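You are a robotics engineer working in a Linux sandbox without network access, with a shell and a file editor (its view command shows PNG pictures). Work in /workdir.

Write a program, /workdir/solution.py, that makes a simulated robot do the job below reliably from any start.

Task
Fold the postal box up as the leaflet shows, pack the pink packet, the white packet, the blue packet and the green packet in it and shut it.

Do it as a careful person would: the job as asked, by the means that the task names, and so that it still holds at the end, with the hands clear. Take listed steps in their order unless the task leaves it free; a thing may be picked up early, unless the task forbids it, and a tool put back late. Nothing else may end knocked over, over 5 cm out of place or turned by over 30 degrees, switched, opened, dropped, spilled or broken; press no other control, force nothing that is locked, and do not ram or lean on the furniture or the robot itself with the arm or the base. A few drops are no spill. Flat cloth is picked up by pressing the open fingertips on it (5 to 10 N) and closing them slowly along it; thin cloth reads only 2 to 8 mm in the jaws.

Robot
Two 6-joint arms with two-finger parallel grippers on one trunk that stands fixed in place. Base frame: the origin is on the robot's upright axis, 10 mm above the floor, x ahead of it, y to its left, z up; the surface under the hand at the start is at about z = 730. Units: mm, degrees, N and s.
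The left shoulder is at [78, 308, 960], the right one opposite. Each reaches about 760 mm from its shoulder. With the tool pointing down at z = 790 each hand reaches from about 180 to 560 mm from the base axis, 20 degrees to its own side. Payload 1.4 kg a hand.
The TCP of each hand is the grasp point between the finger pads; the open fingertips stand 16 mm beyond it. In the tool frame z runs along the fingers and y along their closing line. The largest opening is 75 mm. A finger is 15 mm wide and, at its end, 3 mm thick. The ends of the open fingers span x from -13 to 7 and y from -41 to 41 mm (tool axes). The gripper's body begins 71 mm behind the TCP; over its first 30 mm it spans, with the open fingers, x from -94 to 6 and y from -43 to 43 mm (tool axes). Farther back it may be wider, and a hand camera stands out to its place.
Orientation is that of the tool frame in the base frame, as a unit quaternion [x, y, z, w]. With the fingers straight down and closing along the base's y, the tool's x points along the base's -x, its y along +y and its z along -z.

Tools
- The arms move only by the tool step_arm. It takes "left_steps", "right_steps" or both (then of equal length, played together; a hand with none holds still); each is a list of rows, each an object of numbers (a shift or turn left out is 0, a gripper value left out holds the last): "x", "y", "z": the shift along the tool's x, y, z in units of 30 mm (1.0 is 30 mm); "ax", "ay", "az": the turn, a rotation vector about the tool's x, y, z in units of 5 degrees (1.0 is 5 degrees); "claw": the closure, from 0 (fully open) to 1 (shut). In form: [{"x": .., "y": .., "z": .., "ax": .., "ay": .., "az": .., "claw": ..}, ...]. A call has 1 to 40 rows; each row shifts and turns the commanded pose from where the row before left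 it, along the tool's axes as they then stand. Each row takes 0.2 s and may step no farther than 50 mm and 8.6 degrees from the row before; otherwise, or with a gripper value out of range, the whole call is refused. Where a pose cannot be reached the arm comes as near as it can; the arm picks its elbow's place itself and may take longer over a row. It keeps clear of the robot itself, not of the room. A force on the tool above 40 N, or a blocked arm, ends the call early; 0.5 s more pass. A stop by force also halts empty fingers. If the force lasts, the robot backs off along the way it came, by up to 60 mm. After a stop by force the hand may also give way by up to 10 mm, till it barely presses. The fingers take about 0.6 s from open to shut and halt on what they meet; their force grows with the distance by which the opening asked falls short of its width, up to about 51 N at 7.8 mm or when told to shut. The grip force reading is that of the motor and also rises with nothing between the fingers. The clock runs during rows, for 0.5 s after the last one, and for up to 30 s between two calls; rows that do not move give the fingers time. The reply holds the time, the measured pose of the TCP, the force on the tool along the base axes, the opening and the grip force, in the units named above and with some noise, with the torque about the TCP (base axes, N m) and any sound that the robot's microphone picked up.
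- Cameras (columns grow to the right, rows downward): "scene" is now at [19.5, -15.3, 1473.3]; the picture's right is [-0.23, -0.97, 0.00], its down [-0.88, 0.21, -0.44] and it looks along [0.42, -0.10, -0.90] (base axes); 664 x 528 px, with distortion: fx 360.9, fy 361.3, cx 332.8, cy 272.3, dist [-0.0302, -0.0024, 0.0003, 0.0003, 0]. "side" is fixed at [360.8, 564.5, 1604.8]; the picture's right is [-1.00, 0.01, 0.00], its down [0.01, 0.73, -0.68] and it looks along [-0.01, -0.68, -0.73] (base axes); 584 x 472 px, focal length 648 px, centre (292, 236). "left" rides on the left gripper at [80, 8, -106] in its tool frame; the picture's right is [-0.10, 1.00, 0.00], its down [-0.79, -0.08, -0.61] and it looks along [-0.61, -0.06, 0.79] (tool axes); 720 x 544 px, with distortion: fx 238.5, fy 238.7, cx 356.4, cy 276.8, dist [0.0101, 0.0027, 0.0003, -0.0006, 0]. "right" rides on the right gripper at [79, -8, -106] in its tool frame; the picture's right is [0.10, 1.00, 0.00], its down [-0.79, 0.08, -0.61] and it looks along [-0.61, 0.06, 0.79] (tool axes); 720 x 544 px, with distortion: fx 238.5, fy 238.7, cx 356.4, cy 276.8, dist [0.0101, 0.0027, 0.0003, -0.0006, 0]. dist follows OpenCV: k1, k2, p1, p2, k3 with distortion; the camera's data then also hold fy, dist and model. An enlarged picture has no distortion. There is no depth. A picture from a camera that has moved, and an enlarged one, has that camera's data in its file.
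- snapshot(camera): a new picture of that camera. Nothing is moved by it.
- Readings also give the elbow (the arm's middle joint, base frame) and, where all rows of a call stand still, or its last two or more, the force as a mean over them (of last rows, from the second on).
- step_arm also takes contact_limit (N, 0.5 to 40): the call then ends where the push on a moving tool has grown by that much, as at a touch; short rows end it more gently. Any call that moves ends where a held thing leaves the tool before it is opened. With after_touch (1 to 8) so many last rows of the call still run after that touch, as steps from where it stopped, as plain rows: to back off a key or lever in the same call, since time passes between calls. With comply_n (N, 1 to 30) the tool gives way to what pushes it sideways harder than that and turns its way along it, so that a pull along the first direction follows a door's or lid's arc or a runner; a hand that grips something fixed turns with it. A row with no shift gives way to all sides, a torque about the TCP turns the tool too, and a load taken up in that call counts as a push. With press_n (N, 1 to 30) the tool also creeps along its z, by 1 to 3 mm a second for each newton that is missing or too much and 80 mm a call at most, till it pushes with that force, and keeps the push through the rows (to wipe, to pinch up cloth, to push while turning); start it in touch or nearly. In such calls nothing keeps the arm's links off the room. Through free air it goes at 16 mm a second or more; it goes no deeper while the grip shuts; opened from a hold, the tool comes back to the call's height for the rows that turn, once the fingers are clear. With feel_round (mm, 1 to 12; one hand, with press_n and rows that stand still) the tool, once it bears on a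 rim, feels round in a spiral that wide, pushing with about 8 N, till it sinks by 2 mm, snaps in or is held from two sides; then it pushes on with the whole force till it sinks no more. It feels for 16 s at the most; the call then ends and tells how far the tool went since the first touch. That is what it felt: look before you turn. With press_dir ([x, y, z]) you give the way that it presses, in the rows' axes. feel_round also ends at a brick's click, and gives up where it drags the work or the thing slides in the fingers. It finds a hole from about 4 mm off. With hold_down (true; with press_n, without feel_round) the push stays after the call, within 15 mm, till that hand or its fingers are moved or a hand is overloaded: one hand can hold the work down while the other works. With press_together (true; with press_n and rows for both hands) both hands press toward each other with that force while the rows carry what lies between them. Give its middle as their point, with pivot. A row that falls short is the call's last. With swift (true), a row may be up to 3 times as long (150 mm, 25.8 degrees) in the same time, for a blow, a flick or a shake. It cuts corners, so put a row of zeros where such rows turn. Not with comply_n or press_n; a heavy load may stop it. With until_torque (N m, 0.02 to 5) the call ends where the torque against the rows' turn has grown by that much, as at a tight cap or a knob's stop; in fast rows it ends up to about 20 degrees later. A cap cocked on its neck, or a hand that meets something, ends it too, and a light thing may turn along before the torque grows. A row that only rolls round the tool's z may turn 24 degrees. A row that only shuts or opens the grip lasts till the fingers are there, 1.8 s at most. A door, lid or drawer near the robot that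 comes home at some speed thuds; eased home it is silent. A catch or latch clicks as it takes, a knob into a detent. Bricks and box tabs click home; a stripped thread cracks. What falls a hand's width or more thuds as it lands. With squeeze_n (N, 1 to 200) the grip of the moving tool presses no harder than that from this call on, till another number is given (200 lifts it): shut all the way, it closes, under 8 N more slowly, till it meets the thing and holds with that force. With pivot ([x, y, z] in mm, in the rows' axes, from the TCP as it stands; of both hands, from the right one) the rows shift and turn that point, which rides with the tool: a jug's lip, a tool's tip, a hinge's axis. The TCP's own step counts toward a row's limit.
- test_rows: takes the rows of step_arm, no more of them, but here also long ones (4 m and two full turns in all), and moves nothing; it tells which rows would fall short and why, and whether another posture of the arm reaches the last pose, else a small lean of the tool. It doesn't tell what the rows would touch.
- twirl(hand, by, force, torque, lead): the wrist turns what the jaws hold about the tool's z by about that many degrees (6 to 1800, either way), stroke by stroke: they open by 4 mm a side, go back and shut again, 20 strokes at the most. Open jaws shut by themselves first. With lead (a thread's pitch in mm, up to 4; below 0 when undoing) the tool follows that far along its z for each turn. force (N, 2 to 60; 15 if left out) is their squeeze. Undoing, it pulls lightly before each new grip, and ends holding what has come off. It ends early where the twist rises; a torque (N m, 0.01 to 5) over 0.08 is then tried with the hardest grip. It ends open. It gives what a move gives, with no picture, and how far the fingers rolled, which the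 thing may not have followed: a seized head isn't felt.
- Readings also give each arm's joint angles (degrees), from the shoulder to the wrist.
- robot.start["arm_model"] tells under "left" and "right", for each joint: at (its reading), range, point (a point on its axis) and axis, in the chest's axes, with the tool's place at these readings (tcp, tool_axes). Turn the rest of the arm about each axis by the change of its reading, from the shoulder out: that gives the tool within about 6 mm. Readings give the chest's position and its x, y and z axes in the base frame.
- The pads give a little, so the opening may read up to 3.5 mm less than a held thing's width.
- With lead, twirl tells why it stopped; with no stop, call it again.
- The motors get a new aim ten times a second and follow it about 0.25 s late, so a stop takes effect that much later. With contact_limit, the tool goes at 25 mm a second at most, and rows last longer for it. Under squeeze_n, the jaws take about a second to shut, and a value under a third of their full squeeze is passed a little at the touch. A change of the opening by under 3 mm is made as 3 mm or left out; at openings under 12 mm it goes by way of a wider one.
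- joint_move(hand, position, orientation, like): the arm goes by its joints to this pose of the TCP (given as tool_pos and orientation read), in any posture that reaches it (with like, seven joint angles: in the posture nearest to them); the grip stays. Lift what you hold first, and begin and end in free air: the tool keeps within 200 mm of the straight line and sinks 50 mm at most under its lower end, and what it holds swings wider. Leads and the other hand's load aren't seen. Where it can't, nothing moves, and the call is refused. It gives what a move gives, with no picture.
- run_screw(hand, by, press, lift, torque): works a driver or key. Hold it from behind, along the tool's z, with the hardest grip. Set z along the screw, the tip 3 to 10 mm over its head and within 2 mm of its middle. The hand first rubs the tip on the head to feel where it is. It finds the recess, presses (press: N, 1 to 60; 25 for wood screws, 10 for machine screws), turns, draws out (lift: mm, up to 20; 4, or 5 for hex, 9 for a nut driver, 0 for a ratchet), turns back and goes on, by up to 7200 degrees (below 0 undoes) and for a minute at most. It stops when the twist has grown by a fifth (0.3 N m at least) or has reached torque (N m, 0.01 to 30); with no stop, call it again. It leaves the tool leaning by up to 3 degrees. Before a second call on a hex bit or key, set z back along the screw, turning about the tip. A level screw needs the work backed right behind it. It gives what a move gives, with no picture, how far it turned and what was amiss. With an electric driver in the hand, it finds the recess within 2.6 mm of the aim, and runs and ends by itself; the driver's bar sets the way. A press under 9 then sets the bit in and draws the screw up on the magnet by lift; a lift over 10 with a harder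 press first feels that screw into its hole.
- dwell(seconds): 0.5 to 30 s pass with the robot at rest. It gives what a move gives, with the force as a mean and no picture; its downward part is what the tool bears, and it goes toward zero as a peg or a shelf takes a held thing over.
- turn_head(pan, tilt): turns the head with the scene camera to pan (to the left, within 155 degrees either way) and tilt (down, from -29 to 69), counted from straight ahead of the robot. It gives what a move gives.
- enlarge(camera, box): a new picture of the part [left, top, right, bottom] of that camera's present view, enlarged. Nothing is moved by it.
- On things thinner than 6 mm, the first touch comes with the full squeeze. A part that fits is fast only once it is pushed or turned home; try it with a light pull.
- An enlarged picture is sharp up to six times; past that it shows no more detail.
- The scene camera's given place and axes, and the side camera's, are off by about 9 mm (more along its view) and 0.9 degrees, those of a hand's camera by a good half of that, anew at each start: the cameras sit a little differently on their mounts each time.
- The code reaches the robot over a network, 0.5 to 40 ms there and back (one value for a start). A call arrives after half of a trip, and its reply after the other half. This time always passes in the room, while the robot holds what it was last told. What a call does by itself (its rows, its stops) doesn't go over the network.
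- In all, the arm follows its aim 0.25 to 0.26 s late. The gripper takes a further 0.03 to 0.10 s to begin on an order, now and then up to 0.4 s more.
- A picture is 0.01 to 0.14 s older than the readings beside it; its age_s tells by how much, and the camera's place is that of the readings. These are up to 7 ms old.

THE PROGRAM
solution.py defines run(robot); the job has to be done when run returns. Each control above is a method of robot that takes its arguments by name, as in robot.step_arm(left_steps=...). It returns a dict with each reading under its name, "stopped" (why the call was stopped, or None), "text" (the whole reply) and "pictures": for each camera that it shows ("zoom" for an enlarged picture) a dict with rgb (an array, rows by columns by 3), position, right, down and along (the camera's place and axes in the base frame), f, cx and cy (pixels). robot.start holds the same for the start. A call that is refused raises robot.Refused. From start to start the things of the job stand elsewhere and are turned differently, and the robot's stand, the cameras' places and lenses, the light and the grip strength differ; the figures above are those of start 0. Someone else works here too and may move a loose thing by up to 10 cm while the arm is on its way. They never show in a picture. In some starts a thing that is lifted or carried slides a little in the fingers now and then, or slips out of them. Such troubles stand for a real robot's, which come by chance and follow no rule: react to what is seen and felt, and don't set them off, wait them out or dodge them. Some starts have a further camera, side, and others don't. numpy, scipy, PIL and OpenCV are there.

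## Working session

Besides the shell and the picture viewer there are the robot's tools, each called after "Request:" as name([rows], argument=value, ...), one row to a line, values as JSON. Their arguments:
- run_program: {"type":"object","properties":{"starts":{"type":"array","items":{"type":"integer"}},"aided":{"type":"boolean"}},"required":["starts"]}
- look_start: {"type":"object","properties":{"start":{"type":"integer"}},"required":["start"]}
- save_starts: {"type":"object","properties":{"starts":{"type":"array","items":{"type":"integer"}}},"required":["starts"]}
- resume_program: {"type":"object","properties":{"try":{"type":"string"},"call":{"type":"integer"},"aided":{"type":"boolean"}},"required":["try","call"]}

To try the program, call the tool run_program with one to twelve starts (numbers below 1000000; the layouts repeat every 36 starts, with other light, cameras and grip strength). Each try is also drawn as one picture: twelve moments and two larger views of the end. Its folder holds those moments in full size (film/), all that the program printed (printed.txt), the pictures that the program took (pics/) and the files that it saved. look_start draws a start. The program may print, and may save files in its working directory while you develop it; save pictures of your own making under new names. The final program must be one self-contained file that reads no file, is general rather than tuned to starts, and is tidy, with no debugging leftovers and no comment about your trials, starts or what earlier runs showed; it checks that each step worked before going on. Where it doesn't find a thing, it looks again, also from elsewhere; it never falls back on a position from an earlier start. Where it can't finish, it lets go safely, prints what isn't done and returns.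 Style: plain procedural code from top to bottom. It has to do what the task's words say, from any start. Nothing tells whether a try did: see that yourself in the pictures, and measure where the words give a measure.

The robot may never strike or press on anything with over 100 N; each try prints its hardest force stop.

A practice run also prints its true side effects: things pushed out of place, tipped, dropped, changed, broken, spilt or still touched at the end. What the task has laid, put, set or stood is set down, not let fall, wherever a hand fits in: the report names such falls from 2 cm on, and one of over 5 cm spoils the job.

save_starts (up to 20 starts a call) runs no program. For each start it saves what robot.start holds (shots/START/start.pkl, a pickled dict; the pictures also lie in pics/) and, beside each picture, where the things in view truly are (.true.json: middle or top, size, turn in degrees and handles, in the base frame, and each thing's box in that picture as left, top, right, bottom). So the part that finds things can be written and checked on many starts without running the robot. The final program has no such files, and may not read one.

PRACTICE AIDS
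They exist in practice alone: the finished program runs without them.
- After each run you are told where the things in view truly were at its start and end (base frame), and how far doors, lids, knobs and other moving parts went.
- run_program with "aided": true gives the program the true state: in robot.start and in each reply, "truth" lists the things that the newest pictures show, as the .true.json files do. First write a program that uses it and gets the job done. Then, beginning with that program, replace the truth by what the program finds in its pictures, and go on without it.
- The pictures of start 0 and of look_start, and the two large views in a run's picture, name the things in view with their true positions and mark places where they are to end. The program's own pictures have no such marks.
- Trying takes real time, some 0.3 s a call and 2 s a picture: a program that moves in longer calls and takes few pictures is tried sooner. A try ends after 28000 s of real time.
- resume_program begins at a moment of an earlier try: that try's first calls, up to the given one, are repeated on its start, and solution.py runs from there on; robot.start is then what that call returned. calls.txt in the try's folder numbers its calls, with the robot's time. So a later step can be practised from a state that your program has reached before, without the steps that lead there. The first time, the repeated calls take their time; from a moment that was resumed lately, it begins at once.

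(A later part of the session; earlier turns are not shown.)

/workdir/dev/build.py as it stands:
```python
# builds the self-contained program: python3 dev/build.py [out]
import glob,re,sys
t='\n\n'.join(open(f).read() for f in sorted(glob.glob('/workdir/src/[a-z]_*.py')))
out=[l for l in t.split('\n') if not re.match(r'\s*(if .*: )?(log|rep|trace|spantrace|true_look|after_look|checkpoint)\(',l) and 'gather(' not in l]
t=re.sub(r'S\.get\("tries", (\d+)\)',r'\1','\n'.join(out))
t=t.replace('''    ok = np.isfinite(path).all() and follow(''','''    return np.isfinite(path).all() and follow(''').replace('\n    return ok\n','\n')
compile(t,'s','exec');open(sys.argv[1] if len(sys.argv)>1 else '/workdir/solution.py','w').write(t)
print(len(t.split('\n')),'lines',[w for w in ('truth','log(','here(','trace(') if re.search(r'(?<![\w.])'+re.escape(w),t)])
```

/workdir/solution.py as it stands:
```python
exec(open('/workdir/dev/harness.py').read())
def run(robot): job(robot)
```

View /tmp/a.png

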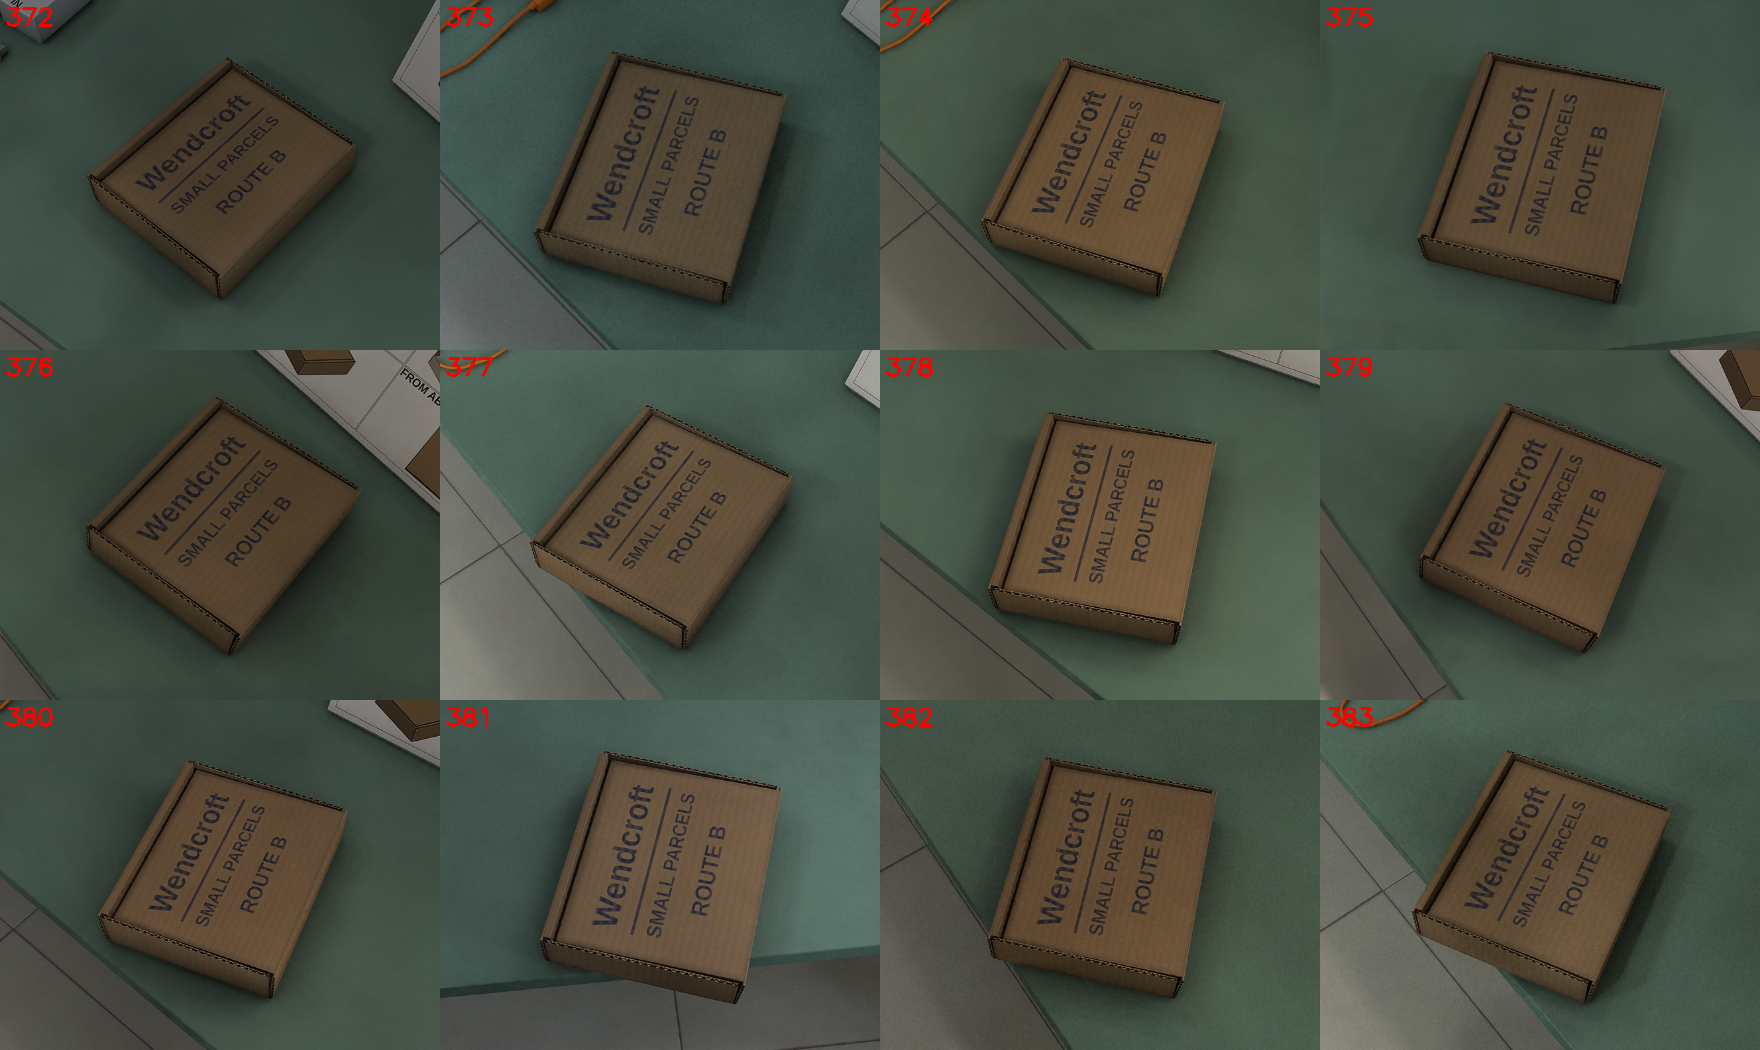

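```bash
cd /workdir; (dev/dryall 26 27 28 29 30 31 > /tmp/dry26.txt 2>&1 &) ; python3 dev/build.py /tmp/final.py; wc /tmp/final.py; sed -n 1,520p /tmp/final.py
```

```text
2326 lines []
  2325  15687 118758 /tmp/final.py
import re
from contextlib import suppress
from functools import cache, partial
from itertools import cycle, product

import cv2
import numpy as np
from scipy import ndimage
from scipy.optimize import differential_evolution, least_squares
from scipy.spatial.distance import cdist
from scipy.spatial.transform import Rotation

inv = np.linalg.inv
norm = np.linalg.norm
EYE = np.eye(4)

# What the program knows at present: readings, calibration, the box and its surroundings.
S = {}


class GiveUp(Exception):
    """A step cannot be done."""


# ---------------------------------------------------------------- rigid transforms

def turn(axis, degrees):
    """4x4 turn(s) about coordinate axis 0, 1 or 2."""
    a = np.radians(degrees)
    m = np.zeros(np.shape(a) + (4, 4)) + EYE
    i, j = (axis + 1) % 3, (axis + 2) % 3
    m[..., i, i] = m[..., j, j] = np.cos(a)
    m[..., j, i] = np.sin(a)
    m[..., i, j] = -np.sin(a)
    return m


def shift(*xyz):
    """4x4 shift(s), from three numbers or an array of vectors."""
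    v = np.asarray(xyz if len(xyz) == 3 else xyz[0], float)
    m = np.zeros(v.shape[:-1] + (4, 4)) + EYE
    m[..., :3, 3] = v
    return m


def motion(x):
    """4x4 from a shift and a rotation vector in degrees."""
    m = shift(x[:3])
    m[:3, :3] = cv2.Rodrigues(np.radians(np.asarray(x[3:6], float)))[0]
    return m


def unmotion(m):
    return np.r_[m[:3, 3], np.degrees(Rotation.from_matrix(m[:3, :3]).as_rotvec())]


def carry(m, points):
    """Points under one transform, or under each of several."""
    return np.asarray(points, float) @ np.swapaxes(m[..., :3, :3], -1, -2) + (m[:3, 3] if m.ndim == 2 else m[..., None, :3, 3])


def unit(v):
    v = np.asarray(v, float)
    return v / (norm(v, axis=-1, keepdims=True) + 1e-9)


def flat_pose(x, y, yaw):
    return shift(np.stack([x, y, 0 * x], -1)) @ turn(2, yaw)


def flat_numbers(m):
    return np.array([m[0, 3], m[1, 3], np.degrees(np.arctan2(m[1, 0], m[0, 0]))])


def grid(*axes):
    return np.stack(np.meshgrid(*axes, indexing="ij"), -1).reshape(-1, len(axes)).astype(float)


def between(a, b, step, turn_step=6.0):
    """Poses along the straight line from a (left out) to b."""
    spin = unmotion(inv(a) @ b)[3:]
    way = b[:3, 3] - a[:3, 3]
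    n = int(max(norm(way) / step, norm(spin) / turn_step)) + 1
    return [shift(way * k / n) @ a @ motion(np.r_[0, 0, 0, spin * k / n]) for k in range(1, n + 1)]


# ---------------------------------------------------------------- the arms

SIDE = {"left": 1, "right": -1}
OTHER = {"left": "right", "right": "left"}
JOINT_LOW = np.array([-148, -88, 2, -88, 2, -118.0])
JOINT_HIGH = np.array([173, 118, 175, 88, 178, 118.0])
TOOL = shift(166.3, 0, -44) @ turn(1, 90)
TIP = shift(0, 0, 14)


def arm_frames(hand, q):
    """Frames of the six links and of the TCP, counted from the arm's foot."""
    s = SIDE[hand]
    q = np.asarray(q, float)
    frames = [turn(2, -s * q[..., 0])]
    for link in (shift(20, 0, 0) @ turn(1, q[..., 1]),
                 shift(0, 0, 264) @ turn(1, q[..., 2] - 90),
                 shift(245, 0, 60) @ turn(1, q[..., 3]),
                 shift(74, 0, 0) @ turn(2, s * (q[..., 4] - 90)),
                 turn(0, -s * q[..., 5]), TOOL):
        frames.append(frames[-1] @ link)
    return frames


def arm_joints(hand, tcp):
    """Joint angles for TCP pose(s) counted from the arm's foot; NaN where out of reach."""
    s = SIDE[hand]
    wrist = tcp @ inv(TOOL)
    x, y, z = np.moveaxis(wrist[..., :3, 3], -1, 0)
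    swing = np.degrees(np.arctan2(y, x))
    m = turn(2, -swing) @ wrist
    yaw = np.arcsin(np.clip(m[..., 1, 0], -1, 1))
    pitch = np.arctan2(-m[..., 2, 0], m[..., 0, 0])
    roll = np.arctan2(-m[..., 1, 2], m[..., 1, 1])
    out = np.hypot(x, y) - 20 - 74 * np.cos(pitch)
    up = z + 74 * np.sin(pitch)
    fore = np.hypot(245, 60)
    c = (out ** 2 + up ** 2 - 264 ** 2 - fore ** 2) / (2 * 264 * fore)
    bend = np.arccos(np.where(np.abs(c) < 1, c, np.nan))
    shoulder = np.degrees(np.arctan2(out, up) - np.arctan2(fore * np.sin(bend), 264 + fore * c))
    elbow = np.degrees(bend + np.arctan2(60, 245))
    return np.stack([-s * swing, shoulder, elbow, np.degrees(pitch) - shoulder - elbow + 90,
                     90 + s * np.degrees(yaw), -s * np.degrees(roll)], -1)


def foot(hand):
    return shift(60, 300 * SIDE[hand], 960)


def weight_torques(hand, q):
    """Rough torque (N m) of the arm's own weight on each joint."""
    f = arm_frames(hand, q)
    masses = [(1, 1.3, (0, 0, 132)), (2, 1.0, (122, 0, 30)), (3, 0.45, (74, 0, 0)),
              (4, 0.35, (10, 0, 0)), (5, 0.6, (75, 0, -10))]
    torques = np.zeros(np.shape(q))
    for link, mass, centre in masses:
        at = f[link] @ np.r_[centre, 1]
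        for j in range(1, min(link, 4) + 1):
            axis = f[j][..., :3, 1] if j < 4 else SIDE[hand] * f[j][..., :3, 2]
            lever = at[..., :3] - f[j][..., :3, 3]
            torques[..., j] += 0.00981 * mass * (axis[..., 1] * lever[..., 0] - axis[..., 0] * lever[..., 1])
    return torques


# An arm's calibration: its foot (6), joint offsets (6), sag per N m (6), camera mount (6).
CAL_MEAN = np.r_[np.zeros(12), 0, 0.05, 0.04, 0.35, 0.9, 0, np.zeros(6)]
CAL_SPREAD = np.r_[12, 12, 15, 1, 1, 1.5, 0.01, 1, 1, 2.5, 2.5, 3,
                   0.001, 0.02, 0.03, 0.2, 0.5, 0.001, 3, 3, 6, 0.4, 0.4, 0.4]


def true_foot(hand, cal):
    return shift(0, 0, -S["table_z"]) @ foot(hand) @ motion(cal[:6])


def true_frames(hand, q, cal=None):
    """Link and TCP frames in the table frame, for joint readings q."""
    cal = S["cal"][hand] if cal is None else cal
    base = true_foot(hand, cal)
    return [base @ f for f in arm_frames(hand, q + cal[6:12] + cal[12:18] * weight_torques(hand, q))]


def tip_pose(hand, q=None):
    """Pose of the point midway between the fingertips, in the table frame."""
    return true_frames(hand, S["q"][hand] if q is None else q)[-1] @ TIP


def tip_joints(hand, tip):
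    """Joint readings at which the fingertips truly have the given pose(s)."""
    cal = S["cal"][hand]
    q = arm_joints(hand, inv(true_foot(hand, cal)) @ np.asarray(tip) @ inv(TIP)) - cal[6:12]
    return q - cal[12:18] * weight_torques(hand, q)


def joint_room(q):
    """Degrees left to the nearest joint limit (a stretched elbow counts as one)."""
    low = JOINT_LOW + [0, 0, 20, 0, 15, 0]
    high = JOINT_HIGH - [0, 0, 0, 0, 15, 0]
    return np.nan_to_num(np.minimum(q - low, high - q), nan=-99).min(-1)


# ---------------------------------------------------------------- the box

# Box frame: origin under the middle of the floor, x to the front wall, y to the right side, z up.
CARD = 3.0
PACKETS = {"pink": (70, 44, 26), "white": (72, 42, 19), "blue": (66, 46, 21), "green": (68, 42, 28)}
RAISED = {"front": 50, "top": 3, "inner": 22}
CREASED = {"front": 36, "top": 52, "inner": 18}
SPRUNG = {"front": 50, "top": 55, "inner": 50}
AJAR = {"back": 50, "lid": 45, "flap": 50}
LOCKED = {"front": 90, "top": 78, "inner": 102, "left side": 89, "right side": 89, "left front ear": 90, "right front ear": 90}


def mirrored(half):
    return half + [(x, -y) for x, y in half[::-1]]


def list_panels():
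    """name: (parent, point on the crease, way from the crease outward, outline in the flat blank)."""
    panels = {
        "floor": (None, None, None, mirrored([(91.6, 106.5), (-91.6, 106.5)])),
        "front": ("floor", (91.6, 0), (1, 0), mirrored([(139.6, 108), (91.6, 108)])),
        "top": ("front", (139.6, 0), (1, 0), mirrored([(146.4, 103.6), (139.6, 104)])),
        "inner": ("top", (146.4, 0), (1, 0), mirrored([(192.6, 41.5), (195.5, 43), (195.5, 75), (192.6, 76.5),
                                                       (192.6, 100.8), (146.4, 103.6)])),
        "back": ("floor", (-91.6, 0), (-1, 0), mirrored([(-91.6, 106.5), (-139.6, 106.5)])),
        "lid": ("back", (-139.6, 0), (-1, 0), mirrored([(-139.6, 102.5), (-312.5, 102.5)])),
        "flap": ("lid", (-312.5, 0), (-1, 0), mirrored([(-312.5, 97.4), (-352.3, 85.4)])),
    }
    for s, name in ((1, "right "), (-1, "left ")):
        for part, parent, crease, way, outline in (
                ("side", "floor", (0, 106.5), (0, 1),
                 [(88.2, 106.5), (88.2, 154.5), (-88.2, 154.5), (-88.2, 106.5)]),
                ("front ear", name + "side", (88.2, 131), (1, 0),
                 [(88.2, 110), (148.2, 110), (148.2, 142.5), (128.4, 152.5), (88.2, 152.5)]),
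                ("back ear", name + "side", (-88.2, 131), (-1, 0),
                 [(-88.2, 152.5), (-123.4, 152.5), (-143.5, 142.5), (-143.5, 110), (-88.2, 110)]),
                ("wing", "lid", (-226, 102.1), (0, 1),
                 [(-145, 102.5), (-146.8, 109.3), (-155.7, 121.3), (-170.7, 132.2), (-189.5, 142),
                  (-290.3, 142), (-305.8, 102.5)])):
            panels[name + part] = (parent, (crease[0], s * crease[1]), (way[0], s * way[1]),
                                   [(x, s * y) for x, y in outline][::s])
    return panels


PANELS = list_panels()
# A crease's frame in the flat blank: x along it, y out across its panel, z toward the box's inside.
CREASES = {name: shift(*at, CARD / 2) @ turn(2, np.degrees(np.arctan2(way[1], way[0])) - 90)
           for name, (parent, at, way, _) in PANELS.items() if parent}


def crease_turn(name, degrees):
    return CREASES[name] @ turn(0, degrees) @ inv(CREASES[name])


def panel_poses(box, folds):
    """For each panel, the transform from the flat blank to where the panel now is."""
    poses = {"floor": box}
    for name, (parent, _, _, _) in PANELS.items():
        if parent:
            poses[name] = poses[parent] @ crease_turn(name, folds.get(name, 0.0))
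    return poses


def crease_frame(name, folds=None):
    """The crease's frame in the box frame, turned with its panel."""
    return panel_poses(EYE, {**S["folds"], **(folds or {})})[name] @ CREASES[name]


def pose_stack(box, folds):
    return np.array(list(panel_poses(box, folds).values()))


def list_edges():
    """Frames along the panels' outlines in the flat blank (x along the edge, y outward), and the panel of each."""
    frames, owners = [], []
    for number, (_, _, _, outline) in enumerate(PANELS.values()):
        corners = np.array(outline, float)
        for a, b in zip(corners, np.roll(corners, -1, 0)):
            length, way = norm(b - a), unit(b - a)
            for t in np.linspace(3, length - 3, int(length / 4)) if length > 9 else []:
                frames.append(shift(*a + way * t, CARD / 2) @ turn(2, np.degrees(np.arctan2(-way[1], -way[0]))))
                owners.append(number)
    return np.array(frames), np.array(owners)


def draw_blank():
    """The number of the panel at each millimetre of the flat blank, from (-400, -200) on."""
    numbers = np.full((400, 640), 255, np.uint8)
    for number, (_, _, _, outline) in enumerate(PANELS.values()):
        cv2.fillPoly(numbers, [np.int32(np.round(np.add(outline, (400, 200))))], number)
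    return numbers


EDGES, EDGE_PANEL = list_edges()
BLANK = draw_blank()
OUTLINES = [np.array([np.insert(outline, 2, z, 1) for z in np.linspace(0.3, CARD - 0.3, 4)]) for _, _, _, outline in PANELS.values()]
# Those of the edges that are cut, not creased.
CUT = BLANK[tuple(np.int32((EDGES @ (0, 1.6, 0, 1))[:, 1::-1] + (200.5, 400.5)).T)] == 255


def panel_hits(poses, points):
    """Where the ray from the origin through each point meets each panel: 1 is at the point, inf is a miss."""
    eye, goals = carry(inv(poses), [(0, 0, 0)]), carry(inv(poses), points)
    share = (CARD / 2 - eye[..., 2]) / (goals[..., 2] - eye[..., 2] + 1e-9)
    x, y = (np.clip(eye[..., i] + share * (goals[..., i] - eye[..., i]) + middle + 0.5, 0, size).astype(int)
            for i, middle, size in ((0, 400, 639), (1, 200, 399)))
    return np.where((BLANK[y, x] == np.arange(len(poses))[:, None]) & (share > 0), share, np.inf)


# ---------------------------------------------------------------- pictures

def stated_pose(picture):
    """The camera's pose in the base frame, as the robot states it."""
    m = shift(picture["position"])
    axes = np.array([picture["right"], picture["down"], picture["along"]]).T
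    m[:3, :3] = Rotation.from_matrix(axes).as_matrix()
    return m


def to_pixels(picture, points):
    """Pixels of points that are given in the camera's frame."""
    z = np.maximum(points[..., 2], 1)
    x, y = points[..., 0] / z, points[..., 1] / z
    if picture.get("dist") is not None:
        k1, k2, p1, p2, k3 = picture["dist"]
        r = np.minimum(x * x + y * y, 4)
        g = 1 + k1 * r + k2 * r * r + k3 * r ** 3
        x, y = (x * g + 2 * p1 * x * y + p2 * (r + 2 * x * x), y * g + p1 * (r + 2 * y * y) + 2 * p2 * x * y)
    return np.stack([picture["cx"] + picture["f"] * x, picture["cy"] + picture.get("fy", picture["f"]) * y], -1) - 0.5


def sample(image, pixels):
    """Image values at pixel positions of any shape; zero outside the image."""
    xy = np.clip(pixels, -1e4, 1e4).astype(np.float32)
    grid = xy.reshape(-1, xy.shape[-2], 2)
    values = cv2.remap(image, grid[..., 0], grid[..., 1], cv2.INTER_LINEAR)
    return values.reshape(xy.shape[:-1] + image.shape[2:])


# Log ratios of red to green and of green to blue, counted from the table's; tolerance; least log brightness.
HUES = {"table": (0, 0, 0.15, -1.3), "card": (0.44, 0.17, 0.18, -1.5), "white": (0.24, -0.15, 0.13, -0.1),
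        "pink": (0.72, -0.3, 0.28, -1.5), "blue": (-0.2, -0.7, 0.45, -1.5), "green": (-0.6, 0.38, 0.48, -1.5)}


def colour_maps(picture):
    """A mask for each of the hues, and how much redder than the table each pixel is."""
    rgb = cv2.GaussianBlur(picture["rgb"].astype(np.float32), (0, 0), 0.8) + 2
    logs = np.log(np.dstack([rgb[..., :2] / rgb[..., 1:], rgb[..., 1]]))
    green = (logs[..., 1] - logs[..., 0] > 0.25) & (logs[..., 0] < -0.1) & (logs[..., 2] > 3)
    table = np.median(logs[green], 0) if green.mean() > 0.02 else np.float32([-0.25, 0.14, 4.4])
    red, yellow, light = np.moveaxis(logs - table, -1, 0)
    maps = {name: np.float32((np.hypot(red - a, yellow - b) < spread) & (light > least))
            for name, (a, b, spread, least) in HUES.items()}
    return {**maps, "redness": rgb[..., 0] - np.exp(table[0]) * rgb[..., 1], "light": light}


def free_edges(poses):
    """Numbers of the edge frames that a camera at the origin sees against what lies beyond the box."""
    frames = poses[EDGE_PANEL] @ EDGES
    across = unit(np.cross(frames[:, :3, 0], frames[:, :3, 3]))
    across *= np.sign((across * frames[:, :3, 1]).sum(1))[:, None]
    return np.flatnonzero(np.all([np.isinf(panel_hits(poses, frames[:, :3, 3] + d * across)).all(0) for d in (2.5, 5, 8)], 0))


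def trace_rim(picture, maps, poses, edges, reach):
    """Where card meets table near those edges. Gives their panels, their points in the flat blank, the pixels
    found and the outward normals there."""
    frames = poses[EDGE_PANEL[edges]] @ EDGES[edges]
    along, outward, normal, middle = np.moveaxis(frames[:, :3], -1, 0)
    half = -CARD / 2 * np.sign((middle * normal).sum(1))[:, None]
    points = middle + half * normal
    at = to_pixels(picture, points)
    out = unit((to_pixels(picture, points + along) - at)[:, ::-1] * [1, -1])
    out *= np.sign(((to_pixels(picture, points + outward) - at) * out).sum(1))[:, None]
    thick = np.maximum(((to_pixels(picture, middle - half * normal) - at) * out).sum(1), 0)
    steps = np.arange(-reach, reach + 0.1, 0.5)
    n = out[:, None]
    line = at[:, None] + steps[:, None] * n
    drop = sample(maps["redness"], line - 0.75 * n) - sample(maps["redness"], line + 0.75 * n)
    fits = (sample(maps["card"], line - 2.5 * n) > 0.9) & (sample(maps["table"], line + (3 + thick[:, None, None]) * n) > 0.9)
    score = drop * fits * (1 - 0.5 * np.abs(steps) / reach)
    i = np.arange(len(at))
    j = np.clip(score.argmax(1), 1, len(steps) - 2)
    for _ in range(2):
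        j = np.clip(j + (drop[i, j + 1] > drop[i, j]) - (drop[i, j - 1] > drop[i, j]).astype(int), 1, len(steps) - 2)
    peak = (drop[i, j + 1] - drop[i, j - 1]) / (2 * drop[i, j] - drop[i, j + 1] - drop[i, j - 1] + 1e-6)
    found = at + (steps[j] + 0.25 * np.clip(peak, -1, 1))[:, None] * out
    good = (score[i, j] > 1.5) & (points[:, 2] > 20)
    return EDGE_PANEL[edges][good], (EDGES[edges, :, 3] + half * (0, 0, 1, 0))[good], found[good], out[good]


def rim_errors(picture, poses, traced):
    panels, points, found, out = traced
    return ((to_pixels(picture, (poses[panels] @ points[..., None])[:, :3, 0]) - found) * out).sum(1)


def fit_view(picture, view, reaches=(40, 30, 20, 12, 8, 5, 4)):
    """Refine view (box to camera) by the panels that still lie flat; also gives the rim that agrees with it."""
    maps, poses = colour_maps(picture), pose_stack(EYE, S["folds"])
    edges = free_edges(view @ poses)
    edges = edges[poses[EDGE_PANEL[edges], 2, 2] > 0.9995]
    for reach in reaches:
        traced = trace_rim(picture, maps, view @ poses, edges, reach)
        fit = least_squares(lambda x: np.r_[rim_errors(picture, motion(x) @ view @ poses, traced), x * reach / 40],
                            np.zeros(6), loss="cauchy", f_scale=reach / 8, max_nfev=15)
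        view = motion(fit.x) @ view
    agree = np.abs(rim_errors(picture, view @ poses, traced)) < 0.7
    return view, tuple(part[agree] for part in traced)


def edge_map(picture, maps):
    """Above zero where an edge runs through a pixel, below it on plain card or table."""
    logs = cv2.GaussianBlur(np.log(picture["rgb"].astype(np.float32) + 12), (0, 0), 0.8)
    steep = np.square(np.gradient(logs, axis=(0, 1))).sum(0).mean(2)
    ground = maps["card"] + maps["table"] + maps["white"]
    return (steep / (steep + 6 * np.median(steep[ground > 0]) + 3e-4) - 0.3) * (cv2.dilate(ground, np.ones((9, 9))) > 0)


def likeness(picture, card, edges, poses):
    """How well panels at those poses (camera frame) match a picture: by the card they cover and the edges they show."""
    cover = np.zeros(card.shape, np.uint8)
    for pose, outline in zip(poses, OUTLINES):
        layers = np.int32(16 * to_pixels(picture, carry(pose, outline)))
        cv2.polylines(cv2.fillPoly(cover, layers[:1], 1, shift=4), layers, True, 1, shift=4)
    frames = poses[EDGE_PANEL[CUT]] @ EDGES[CUT]
    frames = frames[(panel_hits(poses, frames[:, :3, 3]) > 0.996).all(0)]
    lines = cv2.morphologyEx(cover, cv2.MORPH_GRADIENT, None)
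    cv2.polylines(lines, np.int32(16 * to_pixels(picture, carry(frames, [(-2, 0, 0), (2, 0, 0)]))), False, 1, 2, shift=4)
    return sum(weight * cv2.mean(values, mask)[0] * cv2.countNonZero(mask) for values, mask, weight in ((card, cover, 0.15), (edges, lines, 0.4)))


def hand_camera(hand, q, cal=None):
    """True pose of a hand's camera in the table frame."""
    cal = S["cal"][hand] if cal is None else cal
    return true_frames(hand, q, cal)[-1] @ S["mount"][hand] @ motion(cal[18:24])


def fit_arm(hand, sights):
    """Calibrate an arm from (joint readings, picture, traced rim, panel poses) of several views."""
    qs = np.array([sight[0] for sight in sights])

    def errors(x):
        cameras = inv(hand_camera(hand, qs + np.c_[x[24:] * 0.12, np.zeros((len(qs), 5))],
                                  CAL_MEAN + CAL_SPREAD * x[:24]))
        return np.concatenate([rim_errors(picture, camera @ poses, traced) / 0.6
                               for camera, (_, picture, traced, poses) in zip(cameras, sights)] + [x])

    fit = least_squares(errors, np.r_[(S["cal"][hand] - CAL_MEAN) / CAL_SPREAD, np.zeros(len(qs))], method="lm")
    S["cal"][hand] = CAL_MEAN + CAL_SPREAD * fit.x[:24]
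    return 0.6 * np.sqrt(np.mean(fit.fun[:-len(fit.x)] ** 2))


# ---------------------------------------------------------------- finding things with the scene camera

def search(picture, camera, layers, points, weights, guesses, spread):
    """The flat pose, near one of the guesses (x, y, yaw), at which the points best agree with the layers of a
    picture, each point having a weight for each layer. Also gives the agreement."""
    rng = np.random.default_rng(0)
    layers = np.atleast_3d(cv2.GaussianBlur(np.dstack(layers), (0, 0), 1))
    for shrink in 0.65 ** np.arange(8):
        scores = np.concatenate([
            sample(layers, to_pixels(picture, carry(inv(camera) @ flat_pose(*some.T), points))).reshape(len(some), -1)
            @ np.ravel(weights) for some in np.array_split(guesses, len(guesses) // 500 + 1)])
        best = guesses[np.argsort(-scores)[:12]]
        guesses = np.vstack([best, *best + rng.normal(size=(25, len(best), 3)) * spread * shrink])
    return flat_pose(*best[0]), scores.max()


def search_box(picture, maps, guesses):
    points = grid(np.arange(-420, 250, 18), np.arange(-216, 217, 18), [CARD])
    view = inv(S["scene"]) @ S["box"]
    inside = np.isfinite(panel_hits(pose_stack(view, S["folds"]), carry(view, points))).any(0)
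    near = ndimage.binary_dilation(inside.reshape(-1, 25), iterations=2).ravel()
    return search(picture, S["scene"], [maps["card"] - maps["table"]], points[near], (2 * inside[near] - 1) / near.sum(), guesses, (15, 15, 5))


def search_packet(picture, camera, maps, name):
    """A packet is a block of its colour with a white label on top, and table or card around it."""
    half = np.array(PACKETS[name]) / 2
    points = grid(np.arange(-55, 56, 5), np.arange(-45, 46, 5), [half[2]])
    beyond = (np.abs(points[:, :2]) - half[:2]).max(1)
    label = (np.abs(points[:, :2]) < (17, 12)).all(1)
    body, ring = (beyond < 0) & ~label, (beyond > 3) & (beyond < 18)
    points[label, 2] *= 2
    weights = np.c_[body / body.sum() - ring / ring.sum() + 0.3 * (name != "white") * label / label.sum(), 0.5 * label / label.sum(), ring / ring.sum() - body / body.sum()]
    spots = grid(np.arange(100, 900, 5), np.arange(-750, 750, 5), [half[2]]).reshape(160, 300, 3)
    ground = maps["table"] + maps["card"]
    steep = norm(spots - camera[:3, 3], axis=-1) < 1.9 * camera[2, 3]
    plan = steep * sample(maps[name], to_pixels(picture, carry(inv(camera), spots)))
    blob = (cv2.blur(plan, (11, 11)) - cv2.blur(plan, (25, 25)))[::2, ::2].ravel()
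    spots = spots[::2, ::2].reshape(-1, 3)[np.argsort(-blob)[:1500]]
    spots = spots[np.argsort(sight_gaps(camera, spots) < 5, kind="stable")[:160]]
    guesses = np.vstack([grid([x], [y], np.arange(0, 180, 20)) for x, y, _ in spots])
    return search(picture, camera, [maps[name], maps["white"], ground], points, weights / 2.5, guesses, (4, 4, 9))


def search_leaflet(picture, maps):
    """The leaflet is a board of 420 by 305 mm that stands near the blank, leans back and faces the robot."""
    points = grid(np.arange(-262.5, 263, 21), np.r_[-40, -25, -8, 8, 25, 40:300:35], [0])
    board = (np.abs(points[:, 0]) < 210) & (points[:, 1] > 0)
    points[points[:, 1] > 0] = carry(turn(0, 60), points[points[:, 1] > 0])
    guesses = grid(np.arange(150, 900, 35), np.arange(-750, 750, 35), np.arange(-150, -29, 12))
    guesses[:, 2] += np.degrees(np.arctan2(guesses[:, 1], guesses[:, 0]))
    weights = np.c_[1 - 2 * board, 0.3 * board, 2 * board] / np.where(board, board.sum(), (~board).sum())[:, None]
    drawings = np.minimum(cv2.blur(maps["card"], (25, 25)), cv2.blur(maps["white"], (25, 25)))
    from_box = cdist((flat_pose(*guesses.T) @ (0, 76, 0, 1))[:, :3], carry(S["box"], grid((-250, -80, 90), [0], [0]))).min(1)
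    return search(picture, S["scene"], [maps["table"], maps["white"] + maps["card"], drawings], points, weights,
                  guesses[(from_box > 200) & (from_box < 600)], (15, 15, 5))


# ---------------------------------------------------------------- moving

def read_tcp(reply, hand):
    m = shift(reply[hand + "_tool_pos"])
    m[:3, :3] = Rotation.from_quat(reply[hand + "_orientation"]).as_matrix()
    return m


def take_readings(reply):
    """Note joint angles (sharpened by the finer position reading) and openings."""
    S["reply"] = reply
    S["clicks"] = S.get("clicks", 0) + reply["text"].count("click")
    for hand in SIDE:
        q = np.delete(reply[hand + "_joint angles"], 2)
        places = (foot(hand) @ arm_frames(hand, q + np.vstack([np.zeros(6), 0.01 * np.eye(6)]))[-1])[:, :3, 3]
        slope = (places[1:] - places[0]).T / 0.01
        miss = reply[hand + "_tool_pos"] - places[0]
        S["q"][hand] = q + slope.T @ np.linalg.solve(slope @ slope.T + 2 * np.eye(3), miss)
        S["width"][hand] = reply[hand + "_width"]


ROW_UNITS = {"x": 30, "y": 30, "z": 30, "ax": 5, "ay": 5, "az": 5}
```

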